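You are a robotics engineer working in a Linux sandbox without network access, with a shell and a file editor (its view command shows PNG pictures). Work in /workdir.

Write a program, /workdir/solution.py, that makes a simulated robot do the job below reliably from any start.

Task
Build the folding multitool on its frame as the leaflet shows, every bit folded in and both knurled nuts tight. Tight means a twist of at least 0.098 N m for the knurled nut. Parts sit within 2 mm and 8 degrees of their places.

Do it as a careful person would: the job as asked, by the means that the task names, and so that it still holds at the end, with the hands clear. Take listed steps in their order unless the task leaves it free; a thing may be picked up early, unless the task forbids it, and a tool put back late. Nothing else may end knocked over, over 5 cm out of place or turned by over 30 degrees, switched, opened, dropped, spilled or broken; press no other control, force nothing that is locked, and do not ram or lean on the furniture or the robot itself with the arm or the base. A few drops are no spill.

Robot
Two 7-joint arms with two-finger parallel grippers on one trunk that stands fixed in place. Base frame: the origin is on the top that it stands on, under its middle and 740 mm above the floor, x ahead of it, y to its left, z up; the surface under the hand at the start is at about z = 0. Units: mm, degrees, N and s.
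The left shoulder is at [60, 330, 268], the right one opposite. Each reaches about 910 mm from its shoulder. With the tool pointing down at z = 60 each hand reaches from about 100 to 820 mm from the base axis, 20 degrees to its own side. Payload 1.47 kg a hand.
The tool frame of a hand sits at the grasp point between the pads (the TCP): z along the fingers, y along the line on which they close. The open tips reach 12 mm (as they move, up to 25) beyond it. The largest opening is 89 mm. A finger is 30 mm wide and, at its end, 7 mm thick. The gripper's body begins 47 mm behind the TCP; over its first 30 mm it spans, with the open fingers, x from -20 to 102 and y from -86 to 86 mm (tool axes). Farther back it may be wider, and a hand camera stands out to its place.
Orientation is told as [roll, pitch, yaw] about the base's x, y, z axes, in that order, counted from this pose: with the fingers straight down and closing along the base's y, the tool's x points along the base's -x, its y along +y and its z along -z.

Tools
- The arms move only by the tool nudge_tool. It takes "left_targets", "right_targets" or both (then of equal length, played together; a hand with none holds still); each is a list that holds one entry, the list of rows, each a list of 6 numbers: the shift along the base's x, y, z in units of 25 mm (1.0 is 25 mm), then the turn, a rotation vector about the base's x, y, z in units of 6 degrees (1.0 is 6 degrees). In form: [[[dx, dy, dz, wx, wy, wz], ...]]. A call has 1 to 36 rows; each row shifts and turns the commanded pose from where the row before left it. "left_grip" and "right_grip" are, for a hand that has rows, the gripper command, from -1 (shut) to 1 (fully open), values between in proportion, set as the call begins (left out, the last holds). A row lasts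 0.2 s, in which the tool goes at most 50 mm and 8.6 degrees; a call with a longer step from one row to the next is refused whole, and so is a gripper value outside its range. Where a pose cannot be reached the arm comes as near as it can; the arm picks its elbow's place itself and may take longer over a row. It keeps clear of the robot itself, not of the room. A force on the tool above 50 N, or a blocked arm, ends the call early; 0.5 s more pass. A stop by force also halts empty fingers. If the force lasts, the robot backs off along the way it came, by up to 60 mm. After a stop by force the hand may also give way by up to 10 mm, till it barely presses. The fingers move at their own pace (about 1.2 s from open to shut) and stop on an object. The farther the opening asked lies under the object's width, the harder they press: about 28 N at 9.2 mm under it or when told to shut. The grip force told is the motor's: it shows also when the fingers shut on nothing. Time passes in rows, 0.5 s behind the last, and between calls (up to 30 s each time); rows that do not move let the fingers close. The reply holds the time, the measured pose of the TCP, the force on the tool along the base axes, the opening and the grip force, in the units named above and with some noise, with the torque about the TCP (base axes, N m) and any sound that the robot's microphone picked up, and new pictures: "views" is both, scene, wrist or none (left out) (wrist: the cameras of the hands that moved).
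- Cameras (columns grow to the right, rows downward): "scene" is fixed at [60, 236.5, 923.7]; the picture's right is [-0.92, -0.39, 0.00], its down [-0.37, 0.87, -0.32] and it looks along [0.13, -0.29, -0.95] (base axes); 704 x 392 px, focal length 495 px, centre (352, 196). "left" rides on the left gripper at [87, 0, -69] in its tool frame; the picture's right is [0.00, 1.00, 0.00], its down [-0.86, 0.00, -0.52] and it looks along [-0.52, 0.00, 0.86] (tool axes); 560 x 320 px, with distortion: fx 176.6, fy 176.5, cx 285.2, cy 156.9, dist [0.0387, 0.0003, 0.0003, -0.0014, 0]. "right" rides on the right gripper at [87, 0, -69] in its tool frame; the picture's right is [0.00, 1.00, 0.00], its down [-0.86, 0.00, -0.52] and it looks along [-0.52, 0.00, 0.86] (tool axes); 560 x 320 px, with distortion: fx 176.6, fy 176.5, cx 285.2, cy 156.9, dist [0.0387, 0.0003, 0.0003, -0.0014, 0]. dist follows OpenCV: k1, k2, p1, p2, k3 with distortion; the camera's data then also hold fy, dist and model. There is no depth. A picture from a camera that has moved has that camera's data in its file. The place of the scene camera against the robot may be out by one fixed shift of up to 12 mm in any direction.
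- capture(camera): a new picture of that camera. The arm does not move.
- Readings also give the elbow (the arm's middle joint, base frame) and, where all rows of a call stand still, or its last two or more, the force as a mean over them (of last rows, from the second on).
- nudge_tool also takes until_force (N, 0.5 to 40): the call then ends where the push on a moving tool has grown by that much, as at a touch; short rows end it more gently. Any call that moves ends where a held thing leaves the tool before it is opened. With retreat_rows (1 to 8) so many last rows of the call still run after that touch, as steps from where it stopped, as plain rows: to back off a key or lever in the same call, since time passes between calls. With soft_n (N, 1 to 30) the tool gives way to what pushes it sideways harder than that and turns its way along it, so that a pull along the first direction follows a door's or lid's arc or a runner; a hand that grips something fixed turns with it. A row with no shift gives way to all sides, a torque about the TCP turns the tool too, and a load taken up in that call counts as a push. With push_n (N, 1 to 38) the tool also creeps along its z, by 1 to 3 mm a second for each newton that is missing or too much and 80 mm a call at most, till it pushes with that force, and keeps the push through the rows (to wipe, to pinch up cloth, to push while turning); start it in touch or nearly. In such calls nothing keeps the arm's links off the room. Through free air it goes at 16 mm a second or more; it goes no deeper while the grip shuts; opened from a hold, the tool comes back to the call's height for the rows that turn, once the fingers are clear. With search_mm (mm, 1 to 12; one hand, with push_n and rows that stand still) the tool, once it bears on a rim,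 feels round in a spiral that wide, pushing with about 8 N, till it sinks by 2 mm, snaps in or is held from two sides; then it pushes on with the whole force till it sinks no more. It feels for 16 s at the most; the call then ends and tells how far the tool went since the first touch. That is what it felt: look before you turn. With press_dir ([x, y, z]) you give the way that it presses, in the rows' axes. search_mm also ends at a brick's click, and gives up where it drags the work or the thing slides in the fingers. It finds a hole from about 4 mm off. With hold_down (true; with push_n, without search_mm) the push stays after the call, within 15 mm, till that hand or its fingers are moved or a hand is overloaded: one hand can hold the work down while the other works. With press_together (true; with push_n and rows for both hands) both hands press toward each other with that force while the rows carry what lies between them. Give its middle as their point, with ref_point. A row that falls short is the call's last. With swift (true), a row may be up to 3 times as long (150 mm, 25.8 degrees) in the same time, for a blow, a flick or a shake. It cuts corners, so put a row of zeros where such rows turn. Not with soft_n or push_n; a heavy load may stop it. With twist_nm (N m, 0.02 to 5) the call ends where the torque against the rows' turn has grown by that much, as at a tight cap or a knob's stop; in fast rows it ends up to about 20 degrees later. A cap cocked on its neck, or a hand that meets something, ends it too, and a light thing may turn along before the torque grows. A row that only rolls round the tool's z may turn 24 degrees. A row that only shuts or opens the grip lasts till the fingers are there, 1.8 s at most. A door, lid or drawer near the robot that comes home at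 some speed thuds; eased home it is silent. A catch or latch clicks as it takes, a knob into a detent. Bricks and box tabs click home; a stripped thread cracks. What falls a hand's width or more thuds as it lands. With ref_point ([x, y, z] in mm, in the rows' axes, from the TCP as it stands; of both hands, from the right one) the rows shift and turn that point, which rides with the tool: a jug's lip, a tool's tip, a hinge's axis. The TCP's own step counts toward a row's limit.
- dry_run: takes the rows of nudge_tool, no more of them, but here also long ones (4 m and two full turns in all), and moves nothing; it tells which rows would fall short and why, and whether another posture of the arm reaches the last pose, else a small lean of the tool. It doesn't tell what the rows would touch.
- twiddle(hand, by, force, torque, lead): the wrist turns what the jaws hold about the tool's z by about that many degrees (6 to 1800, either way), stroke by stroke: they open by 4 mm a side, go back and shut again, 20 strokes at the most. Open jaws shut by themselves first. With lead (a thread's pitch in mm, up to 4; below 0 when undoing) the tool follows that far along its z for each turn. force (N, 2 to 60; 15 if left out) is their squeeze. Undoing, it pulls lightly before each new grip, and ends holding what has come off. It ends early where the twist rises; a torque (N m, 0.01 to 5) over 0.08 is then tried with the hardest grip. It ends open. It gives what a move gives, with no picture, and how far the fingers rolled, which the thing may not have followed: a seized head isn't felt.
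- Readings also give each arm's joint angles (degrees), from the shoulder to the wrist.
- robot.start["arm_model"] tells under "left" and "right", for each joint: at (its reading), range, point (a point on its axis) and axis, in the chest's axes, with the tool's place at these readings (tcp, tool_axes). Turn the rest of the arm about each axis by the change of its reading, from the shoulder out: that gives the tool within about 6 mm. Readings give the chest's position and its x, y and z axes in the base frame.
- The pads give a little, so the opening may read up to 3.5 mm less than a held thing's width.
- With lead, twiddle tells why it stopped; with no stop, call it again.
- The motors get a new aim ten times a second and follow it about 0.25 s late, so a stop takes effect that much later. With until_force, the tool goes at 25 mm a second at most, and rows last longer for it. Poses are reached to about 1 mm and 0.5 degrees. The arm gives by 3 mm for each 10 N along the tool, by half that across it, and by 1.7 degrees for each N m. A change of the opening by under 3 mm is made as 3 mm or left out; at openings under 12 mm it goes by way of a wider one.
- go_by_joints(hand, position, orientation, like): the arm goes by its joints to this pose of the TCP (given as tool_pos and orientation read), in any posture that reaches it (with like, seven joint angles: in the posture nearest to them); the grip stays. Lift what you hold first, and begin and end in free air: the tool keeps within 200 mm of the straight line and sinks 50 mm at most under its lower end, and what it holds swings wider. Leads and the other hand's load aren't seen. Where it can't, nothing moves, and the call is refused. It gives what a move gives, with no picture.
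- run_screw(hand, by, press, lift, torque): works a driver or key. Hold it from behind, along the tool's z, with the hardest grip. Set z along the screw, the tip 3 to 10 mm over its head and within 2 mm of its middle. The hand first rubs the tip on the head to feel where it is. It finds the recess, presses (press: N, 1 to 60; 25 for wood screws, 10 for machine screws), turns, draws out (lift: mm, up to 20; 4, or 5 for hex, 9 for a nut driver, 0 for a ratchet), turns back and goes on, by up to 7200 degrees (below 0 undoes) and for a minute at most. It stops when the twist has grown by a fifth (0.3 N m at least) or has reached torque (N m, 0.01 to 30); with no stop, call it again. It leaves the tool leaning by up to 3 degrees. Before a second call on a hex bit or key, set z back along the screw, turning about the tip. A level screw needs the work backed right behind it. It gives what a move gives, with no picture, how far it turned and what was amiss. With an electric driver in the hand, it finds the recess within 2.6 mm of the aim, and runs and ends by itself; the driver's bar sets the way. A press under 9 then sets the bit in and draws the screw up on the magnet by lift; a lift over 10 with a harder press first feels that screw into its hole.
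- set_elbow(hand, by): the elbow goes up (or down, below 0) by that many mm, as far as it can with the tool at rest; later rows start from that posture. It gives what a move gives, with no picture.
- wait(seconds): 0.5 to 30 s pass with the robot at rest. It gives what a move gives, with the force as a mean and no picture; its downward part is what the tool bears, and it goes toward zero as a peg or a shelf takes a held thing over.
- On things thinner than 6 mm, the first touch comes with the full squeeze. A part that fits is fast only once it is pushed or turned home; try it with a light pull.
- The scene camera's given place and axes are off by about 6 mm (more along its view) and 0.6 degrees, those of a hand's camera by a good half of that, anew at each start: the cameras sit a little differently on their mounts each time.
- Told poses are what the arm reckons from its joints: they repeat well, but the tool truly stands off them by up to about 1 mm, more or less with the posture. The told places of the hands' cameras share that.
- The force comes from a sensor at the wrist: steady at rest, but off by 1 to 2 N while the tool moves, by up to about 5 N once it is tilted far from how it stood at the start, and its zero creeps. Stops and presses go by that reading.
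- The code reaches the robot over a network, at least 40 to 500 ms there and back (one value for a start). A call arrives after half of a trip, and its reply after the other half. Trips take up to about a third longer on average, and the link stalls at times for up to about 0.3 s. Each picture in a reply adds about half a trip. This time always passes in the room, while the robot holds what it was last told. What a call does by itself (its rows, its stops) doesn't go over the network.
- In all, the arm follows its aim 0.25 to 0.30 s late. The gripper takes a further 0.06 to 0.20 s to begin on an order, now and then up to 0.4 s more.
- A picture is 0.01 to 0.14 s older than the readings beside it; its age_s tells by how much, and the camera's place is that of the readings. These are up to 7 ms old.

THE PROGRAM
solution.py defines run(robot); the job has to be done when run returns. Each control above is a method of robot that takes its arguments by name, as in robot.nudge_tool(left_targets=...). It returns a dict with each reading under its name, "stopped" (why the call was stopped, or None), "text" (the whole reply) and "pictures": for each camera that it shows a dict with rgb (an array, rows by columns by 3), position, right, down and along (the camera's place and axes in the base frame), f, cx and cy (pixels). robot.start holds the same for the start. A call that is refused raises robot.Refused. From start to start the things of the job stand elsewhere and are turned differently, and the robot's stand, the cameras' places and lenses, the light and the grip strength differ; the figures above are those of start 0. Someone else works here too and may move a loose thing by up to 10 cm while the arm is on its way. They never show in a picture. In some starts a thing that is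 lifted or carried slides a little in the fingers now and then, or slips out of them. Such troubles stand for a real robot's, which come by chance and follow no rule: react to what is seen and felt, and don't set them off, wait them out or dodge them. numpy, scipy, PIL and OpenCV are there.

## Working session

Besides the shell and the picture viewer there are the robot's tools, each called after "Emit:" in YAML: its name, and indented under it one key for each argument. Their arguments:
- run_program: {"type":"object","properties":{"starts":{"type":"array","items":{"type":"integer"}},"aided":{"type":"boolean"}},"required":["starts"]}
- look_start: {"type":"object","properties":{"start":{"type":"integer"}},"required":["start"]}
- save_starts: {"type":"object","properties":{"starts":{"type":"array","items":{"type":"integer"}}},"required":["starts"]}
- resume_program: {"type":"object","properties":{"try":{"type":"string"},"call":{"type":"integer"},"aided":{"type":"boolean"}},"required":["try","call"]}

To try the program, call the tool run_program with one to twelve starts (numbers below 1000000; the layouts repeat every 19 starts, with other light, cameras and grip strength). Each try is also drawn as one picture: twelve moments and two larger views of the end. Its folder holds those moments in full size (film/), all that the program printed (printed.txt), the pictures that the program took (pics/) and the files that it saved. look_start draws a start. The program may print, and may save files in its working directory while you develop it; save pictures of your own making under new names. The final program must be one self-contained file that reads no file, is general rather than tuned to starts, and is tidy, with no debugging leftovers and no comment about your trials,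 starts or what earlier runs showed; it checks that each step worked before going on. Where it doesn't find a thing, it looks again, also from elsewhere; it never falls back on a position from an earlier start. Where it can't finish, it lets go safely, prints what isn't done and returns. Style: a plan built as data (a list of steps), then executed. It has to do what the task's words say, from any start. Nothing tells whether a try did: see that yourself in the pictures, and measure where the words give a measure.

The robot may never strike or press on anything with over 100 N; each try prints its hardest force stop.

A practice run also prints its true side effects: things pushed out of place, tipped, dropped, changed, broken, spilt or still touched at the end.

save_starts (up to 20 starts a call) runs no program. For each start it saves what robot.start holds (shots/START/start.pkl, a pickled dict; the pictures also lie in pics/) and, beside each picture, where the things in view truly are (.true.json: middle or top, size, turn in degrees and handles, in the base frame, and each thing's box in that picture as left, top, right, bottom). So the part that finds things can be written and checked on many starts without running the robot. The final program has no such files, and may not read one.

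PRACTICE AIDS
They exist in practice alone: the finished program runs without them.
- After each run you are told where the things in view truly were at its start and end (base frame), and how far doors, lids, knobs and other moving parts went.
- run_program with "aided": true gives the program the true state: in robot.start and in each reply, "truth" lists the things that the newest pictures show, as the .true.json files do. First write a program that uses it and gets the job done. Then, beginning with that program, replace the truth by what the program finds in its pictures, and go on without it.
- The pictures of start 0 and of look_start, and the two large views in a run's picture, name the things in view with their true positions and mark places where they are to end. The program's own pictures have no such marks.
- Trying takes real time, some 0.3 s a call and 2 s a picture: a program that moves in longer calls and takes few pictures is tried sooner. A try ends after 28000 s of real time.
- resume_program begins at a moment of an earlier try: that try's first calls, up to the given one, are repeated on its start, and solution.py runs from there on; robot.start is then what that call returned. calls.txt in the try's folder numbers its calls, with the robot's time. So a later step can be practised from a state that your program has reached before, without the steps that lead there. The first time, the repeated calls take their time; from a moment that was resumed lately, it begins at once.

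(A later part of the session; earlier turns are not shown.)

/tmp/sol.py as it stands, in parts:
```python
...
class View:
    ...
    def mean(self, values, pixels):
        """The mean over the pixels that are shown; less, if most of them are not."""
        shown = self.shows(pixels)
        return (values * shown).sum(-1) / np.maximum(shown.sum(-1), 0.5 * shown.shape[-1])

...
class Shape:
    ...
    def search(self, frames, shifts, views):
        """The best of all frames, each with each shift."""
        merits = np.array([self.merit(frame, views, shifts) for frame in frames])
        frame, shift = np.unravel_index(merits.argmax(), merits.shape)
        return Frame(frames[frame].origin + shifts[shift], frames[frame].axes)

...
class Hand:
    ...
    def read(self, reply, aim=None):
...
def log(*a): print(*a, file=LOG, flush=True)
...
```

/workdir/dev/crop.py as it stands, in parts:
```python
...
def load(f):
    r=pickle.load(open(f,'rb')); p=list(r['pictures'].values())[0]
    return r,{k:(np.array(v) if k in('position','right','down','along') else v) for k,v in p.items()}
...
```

```bash
cd /workdir && awk '/== thread spacer -1 0/{f=1} /== straighten green/{f=0} f' runs/061_start137/log.txt | cut -c1-190 | sed 's/ M \[[^]]*\]//; s/ E \[.*\] J \[[^]]*\]//' | head -120
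```

```text
== thread spacer -1 0
    l t250 [349.7 401.2 169.4] 135.0 [ 0.1 -0.1] F [0.2, 0.1, 0.1] g 25.2 0.0 
GRASP right [ 293.51 -164.57   14.5 ] -90 lean 0 gap 23 cost 2.0 True
    r t254 [ 292.9 -251.9   75.2] -90.0 [-0.2  0.2] F [-0.1, 0.1, 0.1] g 22.8 0.0 
    r t255 [ 293.2 -252.1   75.5] -90.1 [-0.1  0.2] F [0.3, 0.3, 0.3] g 22.8 0.1 
  view 29
    r t258 [ 293.  -164.5   75.8] -89.6 [-0.2 -0.3] F [0.6, 0.2, 0.1] g 22.8 0.1 
    r t260 [ 294.1 -164.1   75.6] -89.7 [-0.1 -0.3] F [0.4, 0.1, 0.0] g 22.8 0.0 
  view 30
MEAS spacer 0 True 1.89 [ 293.77 -164.89   26.  ] y0.0 t0.0 [29, 30] TRUE [293.0, -165.0, 24.0] y-90.0 t0
GRASP right [ 293.77 -164.89   20.5 ] -90 lean 0 gap 23 cost -2.0 True
    r t264 [ 294.5 -165.3   75.4] -89.7 [-0.1 -0.3] F [0.3, -0.1, 0.2] g 22.8 0.1 
    r t265 [ 294.5 -165.3   75.4] -89.7 [-0.1 -0.3] F [0.0, -0.1, 0.3] g 22.8 0.1 
    r t268 [ 293.7 -165.1   32.8] -90.2 [-0.2  0.2] F [0.4, -0.2, -0.4] g 22.8 0.1 
    r t270 [ 294.2 -165.1   26.9] -90.2 [-0.2  0.1] F [0.2, -0.3, 0.3] g 22.8 0.1 
    r t272 [ 293.9 -165.    27.4] -89.7 [0.2 0.3] F [0.0, -0.2, 0.0] g 22.8 0.0 
    r t275 [ 293.6 -164.7   20.8] -89.7 [0.3 0.3] F [0.2, -0.1, 0.1] g 22.8 0.2 
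    r t277 [ 293.6 -164.9   20.3] -89.7 [0.2 0.3] F [0.3, -0.1, 0.1] g 11.9 27.9 
    r t278 [ 293.7 -165.    23.2] -89.7 [0.2 0.3] F [0.2, -0.4, -0.5] g 11.9 28.2 
    r t280 [ 293.5 -165.1   29.9] -89.7 [0.2 0.3] F [0.5, -0.1, 0.1] g 11.9 27.7 
    r t282 [ 293.4 -165.5   76.4] -89.7 [0.2 0.3] F [0.5, -0.2, -0.3] g 11.9 27.9 
    r t284 [ 309.2 -178.8   76.6] -89.7 [-0.1 -0.3] F [0.0, 0.1, -0.4] g 11.9 27.3 
    r t286 [ 309.1 -178.7   76.6] -89.7 [-0.1 -0.3] F [0.0, 0.1, -0.3] g 11.9 27.8 
  view 31
POST -1 [310.45 -91.61  65.  ] off [0.81 0.11] merit 0.88 31
SEAT spacer [-0.03  0.    5.7 ] diff [ 0.32  0.06 -0.  ] yaw -0.0 merit 0.72 31 TRUEDIFF [ 0.3 -1.1  0.2] t0
    r t289 [310.2 -90.8  76.2] -89.7 [ 0.2 -0.1] F [0.6, -0.4, 0.0] g 0.0 21.2 stopped in row 5 (right hand): the held 
    r t291 [310.1 -91.2  77.4] -89.7 [ 0.2 -0.1] F [0.1, -0.1, 0.1] g 0.0 22.8 
    r t292 [310.1 -91.3  77.2] -89.7 [ 0.2 -0.1] F [0.0, -0.3, 0.0] g 8.2 0.1 
    r t294 [310.  -91.4  83.8] -89.7 [ 0.3 -0.1] F [0.2, -0.3, -0.2] g 8.2 0.1 
    r t295 [309.9 -91.4  83.7] -89.7 [ 0.2 -0.1] F [0.2, -0.5, 0.0] g 8.2 0.1 
== check_fitted spacer -1 0
    r t298 [ 309.8 -178.6   75.5] -89.8 [ 0.3 -0.1] F [0.2, -0.2, -0.2] g 8.2 0.1 
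    r t299 [ 309.8 -178.5   75.5] -89.7 [ 0.2 -0.1] F [0.0, -0.2, 0.2] g 8.2 0.0 
  view 32
POST -1 [310.32 -91.84  65.  ] off [ 0.69 -0.12] merit 0.87 32
    r t302 [ 310.7 -101.5   75.6] -89.8 [0.1 0. ] F [0.7, -0.2, -0.7] g 8.2 0.1 
    r t304 [ 310.7 -101.4   75.6] -89.8 [0.1 0. ] F [0.4, -0.4, -0.5] g 8.2 0.0 
    r t305 [ 310.5 -101.7   72.3] -89.8 [0.1 0. ] F [0.5, 0.2, -0.2] g 8.2 0.1 
    r t312 [ 310.5 -101.5   44.6] -89.8 [0.1 0. ] F [-0.1, -0.4, -0.4] g 8.2 0.1 
    r t316 [ 310.5 -101.4   33.9] -89.8 [0.1 0. ] F [0.4, 0.0, 0.4] g 8.2 0.0 stopped in row 14 (right hand): the force 
    r t317 [ 310.2 -101.9   39.8] -89.8 [0.1 0. ] F [0.4, -0.3, -0.2] g 8.2 0.0 
    r t320 [ 310.1 -101.5   76.7] -89.8 [ 0.1 -0.1] F [0.7, -0.4, -0.3] g 8.2 0.0 
FELT 33.90003838178515
    r t321 [ 310.3 -102.5   76.2] -89.8 [0.1 0. ] F [0.5, -0.7, 0.0] g 22.1 0.1 
    r t323 [ 310.2 -102.2   75.2] -90.3 [-0.4 -0.2] F [0.2, -0.6, -0.5] g 22.1 0.1 
    r t325 [ 310.3 -102.1   72.5] -90.3 [-0.4 -0.2] F [0.0, -0.3, 0.0] g 22.1 0.0 
    r t332 [ 310.8 -102.1   44.3] -90.3 [0.  0.1] F [0.2, -0.1, 0.1] g 22.1 0.1 
    r t336 [ 310.2 -102.3   29.9] -90.3 [0.  0.1] F [-0.1, -0.3, 0.0] g 22.1 0.0 
    r t337 [ 310.3 -102.2   29.9] -89.8 [-0.   0.1] F [0.2, -0.3, 0.1] g 11.6 28.0 
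    r t339 [ 310.3 -102.2   29.9] -89.8 [-0.   0.1] F [0.1, -0.3, 0.0] g 19.7 0.0 
    r t341 [ 310.4 -102.    35.6] -89.8 [0. 0.] F [0.4, -0.4, -0.2] g 19.7 0.0 
    r t343 [ 310.5 -101.6   75.3] -89.8 [0. 0.] F [0.7, -0.5, -0.2] g 19.7 0.1 
WIDTH 11.6
== thread green bit -1 1
    r t347 [ 349.9 -401.1  169.7] -135.0 [0. 0.] F [0.3, 0.2, 0.2] g 19.7 0.2 
GRASP left [301.26  90.18  14.5 ] 90 lean 0 gap 25 cost 2.5 True
    l t351 [300.5 150.8  75.2] 90.0 [ 0.1 -0.2] F [0.1, 0.1, -0.2] g 25.2 0.1 
    l t352 [300.8 151.2  75.4] 90.1 [ 0.  -0.2] F [0.1, 0.0, -0.1] g 25.2 0.1 
  view 33
    l t355 [301.2  90.3  75. ] 90.1 [ 0.1 -0.2] F [0.1, 0.1, -0.2] g 25.2 0.0 
    l t357 [301.2  90.4  75. ] 90.1 [ 0.  -0.2] F [0.1, 0.1, -0.2] g 25.2 0.1 
  view 34
MEAS green bit 0 True 1.80 [299.29  89.6   26.  ] y-90.3 t0.0 [33, 34] TRUE [300.0, 64.0, 24.0] y-90.0 t0
GRASP left [299.29  89.6   20.5 ] 90 lean 0 gap 25 cost -1.5 True
    l t361 [299.3  89.6  76.1] 89.6 [-0.  -0.2] F [0.2, 0.1, -0.1] g 25.2 0.2 
    l t362 [299.4  89.6  76.1] 89.6 [-0.  -0.2] F [0.2, 0.1, -0.1] g 25.2 0.1 
    l t365 [299.1  89.8  32.9] 89.6 [ 0.1 -0.2] F [0.1, 0.4, 0.1] g 25.2 0.1 
    l t367 [299.1  90.4  27. ] 89.6 [ 0.1 -0.2] F [0.1, -0.2, -0.3] g 25.2 0.1 
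    l t370 [298.8  89.6  27.9] 89.6 [-0.2  0.2] F [0.3, 0.0, 0.0] g 25.2 0.1 
    l t372 [298.7  89.5  26.8] 89.6 [-0.1  0.3] F [0.2, 0.1, -0.1] g 25.2 0.0 
    l t374 [300.3  89.8  27.2] 89.5 [ 0.1 -0.2] F [0.2, 0.0, 0.2] g 25.2 0.1 
    l t377 [299.   89.4  27.5] 89.5 [ 0.1 -0.2] F [0.2, 0.0, -0.3] g 25.2 0.1 
    l t380 [298.9  89.3  20.4] 89.5 [-0.  -0.2] F [0.2, -0.1, -0.1] g 25.2 0.0 
    l t381 [299.   89.2  20.5] 89.5 [-0.  -0.2] F [0.3, 0.0, -0.1] g 13.6 28.0 
    l t383 [298.9  89.4  23.3] 89.5 [ 0.1 -0.2] F [0.2, 0.0, -0.4] g 13.6 28.0 
    l t385 [299.1  89.4  29.5] 89.5 [-0.  -0.2] F [0.1, -0.3, -0.4] g 13.6 28.0 
    l t387 [298.6  89.9  76.3] 89.6 [-0.  -0.2] F [0.3, 0.1, -0.6] g 13.6 27.9 
    l t391 [304.8 -39.5  76.5] 175.8 [ 0.1 -0.2] F [0.4, -0.1, -0.3] g 13.6 27.9 
    l t394 [ 310.6 -179.3   75.4] 269.9 [-0.1  0. ] F [0.3, 0.3, 0.0] g 13.6 27.6 
    l t396 [ 310.6 -179.    75.4] 269.8 [-0.1  0. ] F [0.2, 0.3, -0.2] g 13.6 27.9 
  view 35
POST -1 [310.4  -91.57  65.  ] off [0.76 0.15] merit 0.78 35
SEAT green bit [0.4 0.  5.5] diff [0.61 0.1  0.  ] yaw 3.6 merit 0.71 35 TRUEDIFF [ 1.  -0.9 -0.4] t3
    l t399 [310.8 -90.9  75.7] 266.5 [0.2 0.1] F [0.1, 0.4, -0.6] g 13.6 28.3 
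    l t401 [310.8 -91.5  70.6] 266.4 [0.2 0.1] F [0.4, -0.2, 0.0] g 13.6 27.6 
    l t403 [310.7 -91.7  70.7] 266.4 [0.1 0.1] F [0.4, -0.1, 0.1] g 13.6 26.9 
    l t404 [310.8 -91.7  66.8] 266.4 [0.2 0.1] F [0.0, -0.1, -0.3] g 13.6 28.1 
    l t407 [310.6 -91.4  66.9] 266.4 [-0.3 -0.1] F [0.2, -0.1, -0.1] g 13.6 27.8 
    l t409 [310.7 -91.7  64.6] 266.3 [-0.3 -0.1] F [0.3, 0.0, 0.1] g 13.6 28.0 stopped in row 7 (left hand): the force 
    l t411 [311.1 -92.3  64.5] 266.4 [-0.4 -0.2] F [0.0, 1.6, 6.9] g 13.6 28.2 
    l t419 [309.5 -90.3  31.5] 266.3 [-1.5 -0.4] F [0.4, 0.0, 1.2] g 13.6 27.6 stopped in row 2 (left hand): it sank and
SEARCH stopped in row 2 (left hand): it sank and bears again, or is held from two sides; the commanded pose is now the measured one ["left joints allow a turn about the tool's z of: [360.0, 
ON green bit miss [ -0.95   0.89 -32.99]
    l t420 [309.5 -90.1  34.1] 266.3 [-1.5 -0.5] F [0.5, -0.2, -0.7] g 13.6 27.9 
    l t422 [309.5 -90.2  34.1] 266.3 [-1.5 -0.5] F [0.3, -0.3, -0.6] g 13.6 28.0 
EASE [-0.09 -0.23] dt 2 True
LETGO green bit foot 34.6 F [0.3, -0.3, -0.6]
    l t423 [309.5 -90.2  34.1] 266.3 [-1.5 -0.5] F [0.5, -0.3, 0.0] g 22.1 0.0 
    l t425 [309.4 -90.1  40.7] 266.3 [-1.5 -0.5] F [0.2, 0.3, -0.1] g 22.1 0.1 
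    l t427 [309.1 -89.5  77. ] 266.3 [-1.5 -0.5] F [0.2, 0.1, 0.0] g 22.1 0.0 
== check_fitted green bit -1 1
    l t430 [ 303.6 -178.8   75.8] 266.5 [0.1 0.1] F [0.5, 0.0, 0.1] g 22.1 0.1 
    l t431 [ 303.7 -178.5   76. ] 266.5 [0.  0.1] F [0.4, -0.1, 0.1] g 22.1 0.0 
  view 36
POST -1 [309.53 -92.25  65.  ] off [-0.11 -0.53] merit 0.86 36
SEES True False 36
```

```bash
cd /workdir && awk '/== thread red bit/{f=1} f' runs/061_start143/log.txt | cut -c1-230 | sed 's/ M \[[^]]*\]//; s/ E \[[^]]*\]//' | grep -v "^  NOREACH" | head -42; awk '/== thread red bit/{f=1} f' runs/061_start143/log.txt | grep "^  NOREACH" | head -24 | cut -c1-190 | sed 's/hand would fall short//'; echo; awk '/== thread red bit/{f=1} /== check_fitted red/{f=0} f' runs/059_start143/log.txt | grep "GRASP\|MEAS\|TROUBLE\|LETGO"
```

```text
== thread red bit 1 2
    l t388 [349.8 400.5 170.4] 134.9 [-0.2  0.1] F [-0.1, -0.1, 0.0] g 20.3 0.0 J [-2, -33, -11, 152, -6, 61, -53] 
GRASP left [193.01 328.6   23.44] 90 lean 40 gap 25 cost 21.3 False
    l t392 [227.7 413.9  79. ] 64.9 [-10.8   5.3] F [0.0, -0.2, -0.5] g 25.5 0.0 J [0, -49, -40, 170, -24, 64, -128] 
    l t394 [227.8 414.1  78.9] 65.0 [-10.7   5.2] F [-0.3, 0.0, -0.4] g 25.5 0.0 J [-18, -42, -19, 171, -7, 60, -142] 
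    l t395 [227.3 413.7  79.2] 64.9 [-11.1   4.9] F [-0.2, -0.1, -0.3] g 25.5 0.1 J [-18, -42, -19, 171, -7, 60, -142] 
  view 42
    l t398 [192.8 380.9  85.7] 90.0 [-40.2   0.1] F [-0.2, -0.6, -0.8] g 25.5 0.0 J [-23, -31, -38, 166, 5, 72, -145] 
    l t399 [192.6 380.6  85.7] 90.0 [-40.2   0.1] F [0.0, -0.7, -0.8] g 25.5 0.1 J [-29, -28, -31, 166, 9, 72, -148] 
    l t401 [193.4 380.6  85.6] 89.8 [-39.8  -0.2] F [-0.1, -0.6, -0.6] g 25.5 0.0 J [-29, -29, -31, 166, 9, 72, -148] 
  view 43
MEAS red bit 0 True 1.61 [194.68 339.48  26.  ] y-89.9 t0.0 [42, 43] TRUE [195.0, 313.0, 24.0] y-90.0 t0
    l t405 [351.1 399.7 170.4] 134.9 [0.1 0.2] F [-0.1, -0.1, -0.2] g 25.5 0.0 J [-30, -33, 15, 152, 10, 61, -67] 
GRASP left [194.67 345.82  33.39] 270 lean 65 gap 25 cost 33.6 False
    l t413 [290.5 333.2 124.5] 215.1 [5.4 2.6] F [-0.1, 0.2, -0.1] g 25.5 0.1 J [-36, -55, 40, 164, 29, 67, 13] 
    l t414 [290.4 333.2 124.6] 215.0 [5.3 2.6] F [0.0, 0.0, 0.0] g 25.5 0.1 J [-6, -44, 11, 166, 3, 61, 35] 
    l t418 [228.8 266.1  78.5] 295.3 [11.   5.2] F [-0.1, 0.3, 0.0] g 25.5 0.0 J [-8, -55, 44, 172, 29, 66, 120] 
    l t419 [228.6 265.7  78.4] 295.2 [11.   5.3] F [-0.1, 0.0, 0.0] g 25.5 0.0 J [16, -44, 16, 173, 5, 60, 139] 
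    l t420 [229.3 266.5  79.6] 295.2 [11.   5.3] F [-0.1, 0.1, -0.2] g 25.5 0.0 J [16, -45, 16, 173, 4, 60, 139] 
  view 44
    l t424 [195.4 224.8  90.2] 269.8 [64.9 -0.4] F [0.8, 0.5, 0.5] g 25.5 0.0 J [44, 14, 25, 140, -22, 93, 175] 
    l t425 [194.9 225.5  90.3] 269.9 [64.8 -0.3] F [1.0, 0.7, 0.5] g 25.5 0.0 J [44, 14, 26, 140, -22, 93, 175] 
  view 45
MEAS red bit 0 True 1.82 [194.15 340.08  26.  ] y-89.7 t0.0 [44, 45] TRUE [195.0, 313.0, 24.0] y-90.0 t0
    l t430 [242.8 279.5 114.5] 228.6 [44.9  0.1] F [0.4, 0.6, 0.5] g 25.5 0.0 J [36, -18, 16, 157, -23, 78, 110] 
    l t433 [296.5 339.4 141.8] 181.7 [22.5  0.2] F [0.0, 0.3, 0.3] g 25.5 0.0 J [33, -41, -13, 162, -30, 71, 39] 
    l t435 [350.7 400.  170. ] 135.0 [ 0.1 -0.1] F [-0.3, 0.0, -0.1] g 25.5 0.0 J [40, -48, -46, 150, -35, 71, -28] 
    l t437 [350.6 399.6 170.2] 135.1 [ 0.1 -0.1] F [-0.3, 0.1, 0.0] g 25.5 0.0 J [10, -35, -21, 152, -14, 62, -46] 
GRASP left [194.12 346.42  33.39] 270 lean 65 gap 25 cost 31.7 False
    l t444 [302.5 347.  144.9] 176.5 [20.   0.1] F [0.0, 0.3, 0.3] g 25.5 0.0 J [4, -42, 11, 163, -14, 63, 15] 
    l t446 [248.7 285.7 117.6] 223.4 [42.5  0.1] F [0.4, 0.5, 0.4] g 25.5 0.0 J [-2, -34, 52, 159, -6, 72, 85] 
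    l t448 [248.6 286.1 117.5] 223.4 [42.5  0.2] F [0.7, 0.4, 0.5] g 25.5 0.0 J [21, -24, 28, 158, -18, 75, 97] 
    l t451 [195.4 225.7  89.5] 270.4 [65.   0.3] F [1.0, 0.5, 0.6] g 25.5 0.1 J [44, 14, 25, 139, -22, 93, 175] 
    l t452 [194.5 225.3  89.4] 270.5 [64.9  0.4] F [1.0, 0.6, 0.5] g 25.5 0.0 J [44, 14, 25, 139, -22, 93, 175] 
    l t456 [193.8 291.7  59.7] 270.5 [64.9  0.4] F [0.7, 0.2, 0.7] g 25.5 0.0 J [40, 12, 22, 152, -27, 83, 176] 
    l t458 [194.2 296.6  57.7] 270.5 [65.   0.4] F [0.9, 0.3, 0.8] g 25.5 0.1 J [44, 11, 19, 152, -27, 82, 175] 
    l t460 [194.3 296.3  56.6] 270.5 [65.   0.4] F [0.9, 0.6, 0.4] g 25.5 0.1 J [44, 12, 19, 152, -27, 82, 176] 
    l t466 [194.7 321.4  45.7] 269.9 [65.  -0.1] F [1.1, 0.5, 0.6] g 25.5 0.1 J [46, 11, 14, 156, -29, 77, 176] 
    l t473 [194.6 347.3  34.6] 270.0 [65.1 -0. ] F [0.8, 0.4, 0.6] g 25.5 0.0 J [55, 11, 2, 160, -32, 72, 176] 
    l t474 [194.6 347.2  34.6] 270.0 [65.1 -0. ] F [0.7, 0.4, 0.6] g 13.6 27.1 J [55, 11, 2, 160, -32, 72, 176] 
    l t476 [194.6 346.5  35. ] 270.1 [65.3 -0. ] F [1.2, 0.7, 0.5] g 13.6 26.8 J [55, 11, 2, 160, -31, 73, 176] stopped in row 2 (left hand): the force on the tool changed by as much as was 
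TROUBLE what was taken for the red bit does not lift
  NOREACH right 3 [193. 340.  14.] -270 [-0.  0.  0.] right : row 7, 8 (row 7: the arm would meet the robot's body; short by 42.0 mm and 7.0 degrees; no clear posture re
  NOREACH right 3 [193. 340.  14.] -90 [ 0. -0.  0.] right : row 7, 8 (row 7: the arm would meet the robot's body; short by 53.0 mm and 3.0 degrees; no clear posture rea
  NOREACH right 3 [195. 339.  20.] -270 [-0. -0.  0.] right : row 7, 8 (row 7: the arm would meet the robot's body; short by 45.0 mm and 8.0 degrees; no clear posture re
  NOREACH right 3 [195. 339.  20.] -90 [0. 0. 0.] right : row 7, 8 (row 7: the arm would meet the robot's body; short by 52.0 mm and 3.0 degrees; no clear posture reache
  NOREACH left 3 [195. 328.  29.] 90 [-40.  -0.   0.] left : row 3 (row 3: the arm would meet the robot's body; short by 3.0 mm and 0.0 degrees; no clear posture reaches
  NOREACH right 3 [195. 354.  25.] -270 [20.  0. -0.] right : row 7, 8 (row 7: the arm would meet the robot's body; short by 21.0 mm and 4.0 degrees; no clear posture re
  NOREACH left 3 [195. 351.  29.] 270 [40.  0.  0.] left : row 5 (row 5: the arm would meet the robot's body; short by 20.0 mm and 0.0 degrees; no clear posture reaches 
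  NOREACH right 3 [195. 352.  28.] -270 [32.  0. -0.] right : row 8 (row 8: the arm would meet the other arm; short by 58.0 mm and 0.0 degrees; no clear posture reaches 
  NOREACH right 3 [195. 351.  29.] -90 [40.  0.  0.] right : row 8 (row 8: the arm would meet the robot's body; short by 60.0 mm and 0.0 degrees; no clear posture reache
  NOREACH right 3 [195. 325.  25.] -90 [-20.  -0.  -0.] right : row 7, 8 (row 7: the arm would meet the robot's body; short by 77.0 mm and 5.0 degrees; no clear posture 
  NOREACH left 3 [195. 348.  32.] 270 [55.  0.  0.] left : row 6 (row 6: the arm would meet the robot's body; short by 25.0 mm and 0.0 degrees; no clear posture reaches 
  NOREACH right 3 [195. 348.  32.] -90 [55.  0.  0.] right : row 7 (row 7: the arm would meet the robot's body; short by 46.0 mm and 0.0 degrees; no clear posture reache
  NOREACH right 3 [195. 327.  28.] -90 [-32.  -0.  -0.] right : row 6, 7, 8 (row 6: the arm is stretched; short by 17.0 mm and 1.0 degrees; no clear posture reaches the 
  NOREACH right 3 [195. 328.  29.] -270 [-40.  -0.   0.] right : row 6, 7, 8 (row 6: the arm is stretched; short by 53.0 mm and 10.0 degrees; no clear posture reaches th
  NOREACH right 3 [195. 346.  33.] -90 [65.  0.  0.] right : row 8 (row 8: the arm would meet the robot's body; short by 35.0 mm and 0.0 degrees; no clear posture reache
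  NOREACH right 3 [194. 340.  20.] -270 [-0. -0.  0.] right : row 7, 8 (row 7: the arm would meet the robot's body; short by 41.0 mm and 7.0 degrees; no clear posture re
  NOREACH right 3 [194. 340.  20.] -90 [0. 0. 0.] right : row 7, 8 (row 7: the arm would meet the robot's body; short by 53.0 mm and 3.0 degrees; no clear posture reache
  NOREACH left 3 [194. 329.  29.] 90 [-40.  -0.   0.] left : row 3 (row 3: the arm would meet the robot's body; short by 5.0 mm and 0.0 degrees; no clear posture reaches
  NOREACH right 3 [194. 354.  25.] -270 [20.  0. -0.] right : row 7, 8 (row 7: the arm would meet the robot's body; short by 18.0 mm and 3.0 degrees; no clear posture re
  NOREACH left 3 [194. 352.  29.] 270 [40.  0.  0.] left : row 5 (row 5: the arm would meet the robot's body; short by 20.0 mm and 0.0 degrees; no clear posture reaches 
  NOREACH right 3 [194. 353.  28.] -270 [32.  0. -0.] right : row 8 (row 8: the arm would meet the robot's body; short by 58.0 mm and 0.0 degrees; no clear posture reach
  NOREACH right 3 [194. 352.  29.] -90 [40.  0.  0.] right : row 8 (row 8: the arm would meet the robot's body; short by 60.0 mm and 0.0 degrees; no clear posture reache
  NOREACH right 3 [194. 326.  25.] -90 [-20.  -0.  -0.] right : row 7, 8 (row 7: the arm would meet the robot's body; short by 82.0 mm and 5.0 degrees; no clear posture 
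  NOREACH left 3 [194. 349.  32.] 270 [55.  0.  0.] left : row 6 (row 6: the arm would meet the robot's body; short by 12.0 mm and 0.0 degrees; no clear posture reaches 

GRASP left [192.59 331.61  28.09] 90 lean 55 gap 25 cost 23.3 False
MEAS red bit 0 True 1.83 [194.01 339.06  26.  ] y-89.8 t0.0 [42, 43] TRUE [195.0, 313.0, 24.0] y-90.0 t0
GRASP left [194.03 330.45  34.09] 90 lean 55 gap 25 cost 20.3 False
LETGO red bit foot 10.7 F [-0.2, -0.9, -1.0]
GRASP left [349.93 120.36  10.2 ] 90 lean 0 gap 25 cost 5.0 True
MEAS red bit 0 True 1.88 [350.45 120.76  14.  ] y-90.0 t0.0 [44, 45] TRUE [351.0, 94.0, 11.0] y-90.0 t0
GRASP left [350.45 120.76  10.2 ] 90 lean 0 gap 25 cost 2.0 True
LETGO red bit foot 40.5 F [-0.2, 0.1, 0.0]
```

```bash
cd /workdir && awk '/== fold_in/{f=1} /== screw_down 1/{f=0} f' runs/061_start145/log.txt | cut -c1-170 | sed 's/ M \[[^]]*\]//; s/ E \[.*\] J \[[^]]*\]//' | awk '/POST 1/{c++} c>=2' | grep -v "GRASP\|MEAS" | head -75
```

```text
POST 1 [260.52 -17.22  65.  ] off [0.53 0.55] merit 0.92 73
SEAT plate [0.41 0.   4.9 ] diff [-0.88 -0.3  -0.  ] yaw 0.0 merit 0.50 73 TRUEDIFF [-0.2  0.1  0.3] t0
    r t789 [ 260.2 -178.8   76. ] -90.2 [-0.1  0.1] F [-0.3, 0.4, 0.0] g 16.0 26.9 
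    r t790 [ 260.2 -178.5   76. ] -90.2 [-0.1  0.1] F [-0.2, 0.4, 0.1] g 16.0 27.0 
  view 74
POST -1 [260.94 -91.25  65.  ] off [1.   0.51] merit 0.95 74
SEAT plate [0.41 0.   4.9 ] diff [-0.87 -0.32 -0.  ] yaw 0.0 merit 0.58 74 TRUEDIFF [ 0.1 -0.2  0.1] t0
    r t793 [261.2 -53.2  76. ] -89.6 [ 0.  -0.1] F [-0.3, 0.3, 0.3] g 16.0 26.9 
    r t794 [260.7 -53.8  70.1] -89.6 [ 0.  -0.1] F [-0.5, 0.3, 0.0] g 16.0 26.9 
    r t795 [260.7 -53.8  70.1] -89.6 [ 0.  -0.1] F [-0.6, 0.3, 0.0] g 16.0 26.6 
    r t797 [260.6 -53.8  66.2] -89.6 [ 0.  -0.1] F [-0.6, 0.2, 0.1] g 16.0 26.8 
    r t799 [260.7 -53.8  59.2] -89.6 [ 0.  -0.1] F [-0.5, 0.4, 0.3] g 16.0 27.6 
ON plate miss [ 0.02  0.03 -4.9 ]
    r t800 [260.7 -53.7  58. ] -89.6 [ 0.  -0.1] F [-0.3, 0.2, 0.3] g 16.0 26.9 
    r t802 [261.1 -54.2  57.3] -89.6 [ 0.  -0.1] F [-0.7, -0.4, 0.3] g 16.0 27.3 stopped in row 4 
    r t803 [261.3 -54.2  55.1] -89.6 [ 0.  -0.1] F [-0.6, 0.3, 0.2] g 16.0 27.1 
    r t805 [261.3 -54.2  55.1] -89.6 [ 0.  -0.1] F [-0.7, 0.5, 0.1] g 16.0 26.4 
EASE [-0.23  0.15] dt 2 True
LETGO plate foot 56.0 F [-0.7, 0.5, 0.1]
    r t806 [261.3 -54.2  55.1] -89.6 [ 0.  -0.1] F [-0.3, 0.6, 0.3] g 24.0 0.2 
    r t807 [261.3 -54.2  60.9] -89.7 [ 0.  -0.1] F [-0.5, 0.1, 0.2] g 24.0 0.1 
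    r t808 [261.3 -54.   75.8] -89.6 [ 0.  -0.1] F [-0.5, 0.4, 0.2] g 24.0 0.0 
== check_fitted plate 0 5
== check_bits
    r t810 [ 266.3 -119.8   75.8] -90.1 [-0.  -0.1] F [-0.7, 0.5, 0.3] g 24.0 0.0 
    r t811 [ 266.3 -119.4   75.9] -90.1 [-0.  -0.1] F [-0.6, 0.6, 0.3] g 24.0 0.1 
  view 75
PROT 0.27 -1 75 b0 g2 r0 p2 o1
    r t813 [ 252.4 -119.8   75.7] -90.1 [-0.  -0.1] F [-0.3, 0.3, 0.2] g 24.0 0.0 
    r t814 [ 252.6 -119.8   75.8] -90.1 [-0.  -0.1] F [-0.3, 0.3, 0.2] g 24.0 0.1 
  view 76
PROT 0.44 1 76 b0 g2 r0 p2 o1
== start_nut 1
    r t818 [ 384.8 -109.9   75.6] 0.1 [-0.1  0.1] F [-0.3, 0.3, 0.3] g 27.2 0.1 
    r t819 [ 384.8 -110.1   75.8] 0.0 [-0.1  0.1] F [-0.2, 0.4, 0.3] g 27.2 0.1 
  view 77
    r t821 [ 297.5 -109.8   75.5] 0.0 [-0.1  0. ] F [-0.2, 0.3, 0.3] g 27.2 0.0 
    r t822 [ 298.  -109.9   75.5] 0.0 [-0.1  0.1] F [-0.3, 0.3, 0.4] g 27.2 0.1 
  view 78
    r t824 [ 299.5 -109.4   75.5] 0.0 [-0.1  0.1] F [-0.3, 0.3, 0.4] g 27.2 0.0 
    r t826 [ 299.4 -109.4   75.5] 0.0 [-0.1  0.1] F [-0.3, 0.3, 0.4] g 27.2 0.1 
    r t828 [ 299.4 -109.8   27.5] 0.0 [-0.1  0.1] F [-0.2, 0.3, 0.2] g 26.9 0.1 
    r t830 [ 299.4 -109.6   21.5] 0.0 [-0.1  0.1] F [-0.1, 0.4, 0.5] g 26.9 0.1 
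    r t833 [ 299.6 -109.6   10.5] 0.0 [-0.1  0.1] F [0.0, 0.5, 0.2] g 26.9 0.1 
    r t834 [ 299.5 -109.6   10.3] 0.0 [-0.1  0.1] F [-0.1, 0.4, 0.4] g 15.4 26.8 
    r t835 [ 299.3 -109.6   13.4] 0.0 [-0.1  0.1] F [0.1, 0.4, 0.1] g 15.4 27.1 
    r t837 [ 299.3 -109.3   19. ] 0.0 [-0.1  0.1] F [-0.2, 0.5, 0.1] g 15.4 26.9 
    r t839 [ 299.6 -110.2   76.9] 0.0 [ 0.1 -0.1] F [0.0, 0.5, 0.1] g 15.4 26.7 
    r t842 [ 259.7 -104.9   77.3] -89.9 [-0.1 -0.1] F [-0.1, 0.4, 0.4] g 15.4 27.1 
    r t843 [ 259.8 -104.9   76. ] -89.8 [-0.1 -0.1] F [-0.3, 0.4, 0.3] g 15.4 27.1 
  view 79
POST 1 [261.46 -16.54  65.  ] off [1.47 1.22] merit 0.75 79
SEAT nut [0.2 0.  9.2] diff [ 0.33 -0.29  0.  ] yaw -0.0 merit 0.39 79 TRUEDIFF [0.9 0.2 0. ] t0
    r t846 [261.  -16.8  77.4] -89.8 [-0.1 -0.1] F [-0.1, 0.4, 0.1] g 15.4 27.2 
    r t847 [261.3 -16.1  72.7] -90.3 [-0.2 -0.1] F [-0.2, 0.4, 0.3] g 15.4 27.1 
    r t848 [261.3 -16.   72.8] -90.3 [-0.1 -0.1] F [-0.2, 0.5, 0.2] g 15.4 26.8 
    r t850 [261.8 -16.4  69. ] -90.3 [-0.1 -0.1] F [-0.3, 0.4, 0.2] g 15.4 26.9 
    r t852 [261.1 -16.7  65. ] -90.3 [-0.2 -0.1] F [-0.7, -0.3, 0.6] g 15.4 26.6 stopped in row 7
    r t853 [261.1 -16.7  65. ] -90.3 [-0.2 -0.1] F [-0.7, -0.1, 0.6] g 15.4 26.8 
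ON nut miss [-0.32 -0.34 -1.3 ]
    r t883 [260.6 -17.7  63.6] -270.3 [0.  0.2] F [-0.1, 0.5, 0.2] g 24.3 0.1  fingers rolled: 540
STACK (540, 0.06) b1 g-3 r1 p-3 o4 | P-1 F0 | -134@68 | 
    r t884 [260.8 -17.6  64.8] -270.3 [0.  0.2] F [-0.2, 0.3, 0.4] g 24.3 0.0 
    r t886 [260.8 -17.6  64.7] -270.3 [0.  0.2] F [-0.2, 0.5, 0.3] g 32.3 0.0 
    r t887 [260.9 -17.   71.1] -270.3 [0.  0.2] F [-0.3, 0.2, 0.2] g 32.3 0.1 
    r t888 [260.8 -17.2  76.3] -270.3 [0.  0.2] F [-0.4, 0.2, 0.2] g 32.3 0.0 
    r t890 [261.4 -16.2  76.3] -270.3 [-0.3 -0.2] F [-0.1, 0.3, 0.2] g 0.0 19.8 
    r t891 [261.4 -16.3  76.3] -270.3 [-0.3 -0.2] F [-0.2, 0.3, 0.1] g 0.0 20.6 
    r t892 [261.  -16.6  72.5] -270.3 [-0.3 -0.2] F [-0.3, 0.4, 0.3] g 0.0 19.5 
    r t894 [262.  -16.4  72.9] -270.3 [0.  0.2] F [-0.3, 0.5, 0.2] g 0.0 19.7 
    r t896 [261.7 -16.3  72.9] -270.3 [0.  0.2] F [-0.2, 0.6, 0.1] g 0.0 20.5 
    r t897 [261.9 -16.2  72.4] -270.3 [0.1 0.1] F [-0.5, 0.4, 0.2] g 0.0 21.2 stopped in row 4 (r
    r t899 [261.8 -16.5  78.1] -270.3 [0.1 0.1] F [-0.4, 0.6, 0.1] g 0.0 20.0 
    r t900 [261.7 -16.6  78. ] -270.3 [0.1 0.1] F [-0.3, 0.5, 0.1] g 0.0 19.5 
FELT 72.40007676351183
```

```bash
cd /workdir && cat > dev/t_snap.py <<'E'
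import sys,glob,pickle,re,numpy as np
rows=[]
for d in sorted(sum((glob.glob('/workdir/runs/'+p) for p in sys.argv[1:]),[])):
    try: L=open(d+'/log.txt').read().split('\n')
    except: continue
    ph=None; P={}; on=None; ends=[]; last=None; post=None; F=None; srch=0; seat=None; posts=[]
    for l in L:
        if l.startswith('== thread plate'): ph='pre'
        if l.startswith('== start_nut 1'): ph='plate'
        if l.startswith('== start_nut -1'): ph='nutL'
        if l.startswith('== tighten -1') or l.startswith('== screw_down -1'): ph='nutR'
        if l.startswith('  view') and ph:
            n=int(l.split()[1]); T=pickle.load(open(f'{d}/v{n:03d}.pkl','rb'))['truth']
            P.setdefault(ph,{}).update({t['name'][0]:round((t['yaw']+180)%180-90) for t in T if 'bit' in t['name']})
        m=re.match(r'    ([rl]) t\d+ \[ *(\S+) +(\S+) +(\S+) *\].*F \[(.*?)\]',l)
        if m: last=np.array([float(m.group(i)) for i in (2,3,4)]); f=[float(x) for x in m.group(5).split(',')]; hand=m.group(1)
        if l.startswith('POST 1') and ph=='plate': post=[float(x) for x in re.search(r'POST 1 \[(.*?)\]',l).group(1).split()][:2]; pm=l.split('merit')[1].split()[0]
        if ph=='plate' and l.startswith('SEARCH'): srch+=1
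        if ph=='plate' and l.startswith('SEAT nut'): seat=l
        if ph=='plate' and l.startswith('ON nut'): on=last; F=f; ends=[]; miss=l[12:]
        if ph=='plate' and on is not None and m and ('rolled' in l or 'twist' in l): ends.append(last)
    if 'nutL' in P and on is not None and ends and 'plate' in P:
        ch={k:P['nutL'][k]-P['plate'][k] for k in 'bgrpo' if k in P['nutL'] and k in P['plate']}
        off=on[:2]-np.mean(ends[:4],0)[:2]
        rows.append((max(map(abs,ch.values()),default=0),d[14:].ljust(12),'off',off.round(1),'%.1f'%np.linalg.norm(off),'z',on[2],ends[0][2],'F',F,'srch',srch,pm,' '.join('%s%d'%x for x in ch.items())))
rows.sort(key=lambda r:-r[0])
for r in rows[:22]: print(*r)
print('rest offsets', np.sort([float(r[4]) for r in rows[22:]]), 'searches', sum(r[11] for r in rows[22:]), 'mean off', np.mean([r[3] for r in rows],0))
E
python3 dev/t_snap.py '03*' '04*' '05*' '061*'
```

```text
16 034_start38  off [-0.7  0.3] 0.8 z 65.5 64.7 F [0.4, 0.2, 0.3] srch 0 0.74 b-1 g3 r-1 p6 o-16
7 059_start143 off [0.5 0.8] 1.0 z 64.1 63.0 F [0.1, -0.4, 0.9] srch 0 0.76 b-1 g-1 r4 p-7
6 038_start66  off [0.2 0.2] 0.3 z 64.2 62.9 F [-0.2, 0.9, -0.1] srch 0 0.71 b3 g-6 r3 p-6 o4
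6 059_start135 off [0.5 1.1] 1.3 z 64.6 64.1 F [-0.9, -0.4, 2.2] srch 0 0.78 b2 g-6 r2 p-6 o2
5 048_start120 off [ 0.3 -0.1] 0.3 z 64.1 62.9 F [-0.2, -0.6, 1.1] srch 0 0.95 b0 g-1 r0 p-1 o5
5 061_start145 off [0.6 0.6] 0.9 z 65.0 63.6 F [-0.7, -0.1, 0.6] srch 0 0.75 b2 g-5 r2 p-5 o5
4 032_start27  off [0.6 1.6] 1.7 z 65.0 64.2 F [1.0, 0.4, 1.4] srch 0 0.77 b0 g-1 r0 p-4 o0
4 034_start55  off [0.6 0.8] 0.9 z 64.7 62.8 F [-0.4, -0.2, 0.5] srch 0 0.78 b0 g-2 r-1 p-4 o1
4 038_start59  off [0.4 0.2] 0.5 z 65.2 64.4 F [0.0, 0.4, 0.9] srch 0 0.66 b2 g-2 r3 p-2 o4
4 039_start57  off [-0.  -0.3] 0.3 z 64.1 62.7 F [0.6, -0.6, 1.3] srch 0 0.75 b3 g-2 r1 p-1 o4
3 032_start30  off [0.2 0.6] 0.7 z 65.6 64.5 F [-0.3, 0.0, 0.3] srch 0 0.94 b1 g-3 r2 p-3 o2
3 040_start60  off [0.4 0.5] 0.7 z 64.9 63.4 F [0.1, -0.5, 0.4] srch 0 0.94 b1 g0 r1 p3 o1
2 032_start26  off [0.2 0.8] 0.8 z 65.2 63.9 F [-0.2, -0.6, 0.5] srch 0 0.90 b0 g0 r0 p-2 o0
2 032_start32  off [0.1 0.5] 0.5 z 64.5 63.5 F [0.2, -0.3, 0.3] srch 0 0.88 b2 g1 r1 p1 o1
2 034_start42  off [0.1 1.1] 1.1 z 64.8 63.2 F [0.3, -0.4, -0.3] srch 0 0.80 b-1 g0 r-1 p0 o-2
2 059_start39  off [-0.2  0. ] 0.2 z 65.4 64.2 F [0.5, 0.5, 2.1] srch 0 0.73 b-2 g1 r-2 p1 o-1
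2 061_start139 off [ 1.  -0.1] 1.0 z 64.6 64.0 F [-0.9, 0.0, 1.3] srch 0 0.77 b-2 g-2 r-1 p-2 o-1
1 032_start23  off [ 0.2 -0.1] 0.2 z 64.3 62.4 F [0.7, -1.0, 1.1] srch 0 0.66 b1 g0 r1 p0 o1
1 032_start25  off [-0.5  0.1] 0.5 z 65.2 64.0 F [-0.1, 0.6, 0.5] srch 0 0.93 b0 g1 r0 p0 o0
1 032_start29  off [0.3 0.6] 0.6 z 65.1 63.9 F [-0.8, -0.9, 0.7] srch 0 0.76 b0 g0 r1 p0 o1
1 032_start34  off [ 0.7 -0.4] 0.8 z 64.8 64.4 F [-1.2, 2.8, 7.9] srch 1 0.94 b1 g0 r1 p0 o1
1 032_start35  off [-0.1  0.7] 0.7 z 64.4 63.5 F [-0.1, 0.8, 0.8] srch 0 0.91 b-1 g0 r-1 p0 o-1
rest offsets [0.1 0.1 0.1 0.1 0.1 0.2 0.2 0.2 0.2 0.2 0.2 0.2 0.3 0.3 0.3 0.3 0.3 0.4
 0.4 0.4 0.4 0.4 0.4 0.4 0.4 0.4 0.4 0.4 0.4 0.4 0.5 0.5 0.5 0.5 0.5 0.5
 0.5 0.5 0.6 0.6 0.6 0.6 0.6 0.6 0.6 0.6 0.7 0.7 0.7 0.7 0.7 0.7 0.7 0.7
 0.8 0.8 0.8 0.8 0.8 0.9 0.9 1.  1.1 1.1 1.1 1.2 1.2 1.2 1.3 1.7 2.1] searches 3 mean off [0.00967742 0.24623656]
```

```bash
cd /workdir && ls start0 start0/pics runs/061_start145/film; python3 -c "
from PIL import Image
im=Image.open('runs/061_start145/film.png'); print(im.size)
im=Image.open('start0/pics/000_scene.png'); print(im.size)"; ls shots | head -3; python3 - <<'E'
import json,glob
f=sorted(glob.glob('/workdir/pics/**/*.true.json',recursive=True)+glob.glob('/workdir/shots/*/pics/*.true.json'))[0]; print(f); d=json.load(open(f)); print(type(d), d.keys() if isinstance(d,dict) else len(d)); print(json.dumps(d)[:700])
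E
```

```text
runs/061_start145/film:
00_0s.png
01_46s.png
02_96s.png
03_145s.png
04_230s.png
05_352s.png
06_551s.png
07_716s.png
08_883s.png
09_1112s.png
10_1411s.png
11_1745s.png

start0:
pics

start0/pics:
000_left.json
000_left.png
000_right.json
000_right.png
000_scene.json
000_scene.png
(1280, 1000)
(704, 392)
0
1
10
/workdir/shots/0/pics/000_left.true.json
<class 'dict'> dict_keys(['time_s', 'things'])
{"time_s": 0.0, "things": [{"name": "blue hex bit", "centre": [305.0, 214.0, 24.0], "size": [67.0, 14.0, 5.0], "yaw": -90.0, "tilt": 0, "foot_top_z": [21.0, 26.0], "box": [304, 60, 338, 68]}, {"name": "green star bit", "centre": [250.0, 113.0, 24.0], "size": [67.0, 14.0, 5.0], "yaw": -90.0, "tilt": 0, "foot_top_z": [21.0, 26.0], "box": [252, 25, 289, 35]}, {"name": "red hex bit", "centre": [195.0, 213.0, 24.0], "size": [67.0, 14.0, 5.0], "yaw": -90.0, "tilt": 0, "foot_top_z": [21.0, 26.0]}, {"name": "brass spacer", "centre": [195.0, -205.0, 24.0], "size": [12.0, 12.0, 5.0], "yaw": -90.0, "tilt": 0, "foot_top_z": [21.0, 26.0]}, {"name": "purple cross bit", "centre": [360.0, 114.0, 24.0], "siz
```

View /workdir/runs/061_start145/film.png

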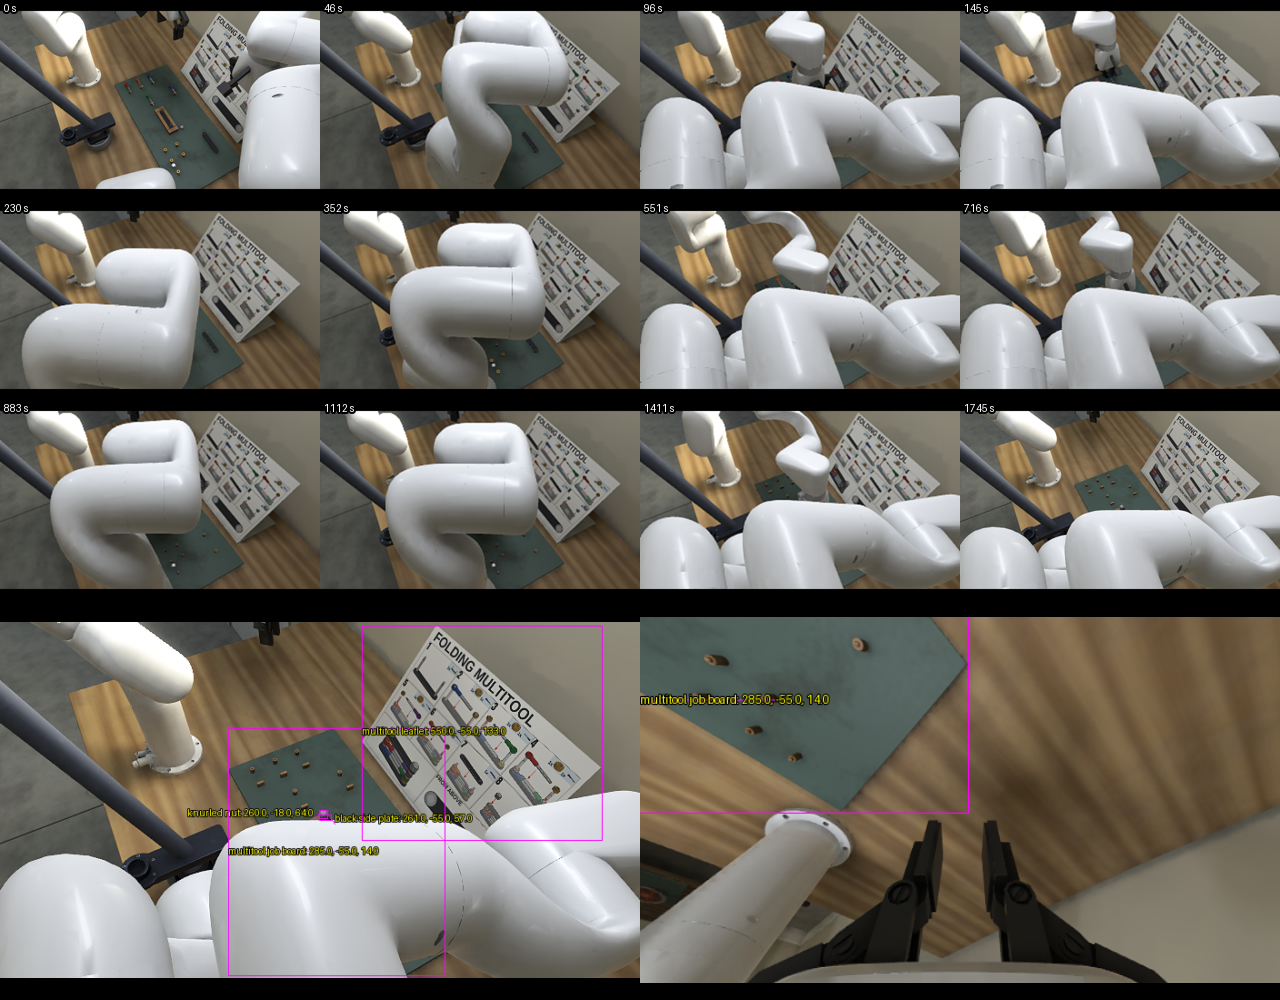

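```bash
cd /workdir && cat > dev/t_wall.py <<'E'
import glob,re,numpy as np
from scipy.spatial.transform import Rotation
rows=[];blocked=[]
for f in sorted(glob.glob('/workdir/runs/0[2-6]*/log.txt')):
    best={}
    for l in open(f):
        m=re.match(r'    ([rl]) t(\d+) \[ *(\S+) +(\S+) +(\S+) *\] (\S+) \[ *(\S+) +(\S+) *\].*E \[(.*?)\]',l)
        if not m: continue
        tip=np.array([float(m.group(i)) for i in (3,4,5)]); lean=[float(m.group(7)),float(m.group(8)),0]
        if abs(lean[0])<15 and 'blocked' not in l: continue
        w=tip+285*Rotation.from_rotvec(lean,degrees=True).apply([0,0,1]); e=m.group(9)
        if 'blocked' in l: blocked.append((f[14:-8],m.group(1),m.group(2),tip.round(),w.round(),e))
        elif abs(w[1])>abs(best.get(m.group(1),([0,0,0],))[0][1]): best[m.group(1)]=(w.round(),tip.round(),m.group(2),e)
    rows+=[(abs(b[0][1]),f[14:-8],k,*b) for k,b in best.items()]
rows.sort(key=lambda r:-r[0])
for r in rows[:14]: print(*r[1:])
print(); [print(*b) for b in blocked[-14:]]
E
python3 dev/t_wall.py
```

```text
059_start144 r [ 263. -706.  224.] [ 193. -464.   92.] 1187 -60, -536, 446
032_start29 l [193. 652. 252.] [193. 419.  88.] 388 80, 378, 561
059_start143 l [193. 651. 253.] [192. 418.  88.] 409 79, 377, 561
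057_start139 r [ 370. -638.  209.] [ 251. -408.   90.] 197 187, -414, 524
061_start143 l [193. 565. 303.] [193. 381.  86.] 398 -57, 316, 541
057_start144 r [ 507. -528.  210.] [ 282. -402.   90.] 161 208, -440, 502
057_start125 r [ 511. -525.  210.] [ 284. -400.   90.] 140 218, -423, 502
028_start15 r [ 411. -458.  304.] [ 253. -366.   86.] 259 86, -359, 563
033_start30 r [ 469. -430.  252.] [ 245. -361.   89.] 148 160, -380, 544
041_start106 r [ 471. -428.  253.] [ 247. -362.   88.] 1116 152, -415, 538
059_start137 r [ 402. -387.  251.] [ 402. -153.   88.] 1754 267, -314, 482
034_start42 r [ 399. -386.  251.] [ 399. -152.   88.] 1024 122, -389, 553
041_start99 r [ 402. -385.  253.] [ 401. -153.   88.] 1226 273, -266, 466
059_start139 r [ 379. -381.  374.] [ 378. -240.  126.] 1368 13, -312, 561

059_start144 r 1185 [ 192. -464.   91.] [ 262. -706.  222.] -60, -537, 445
059_start144 r 1189 [ 192. -462.   94.] [ 264. -706.  223.] -60, -537, 445
```

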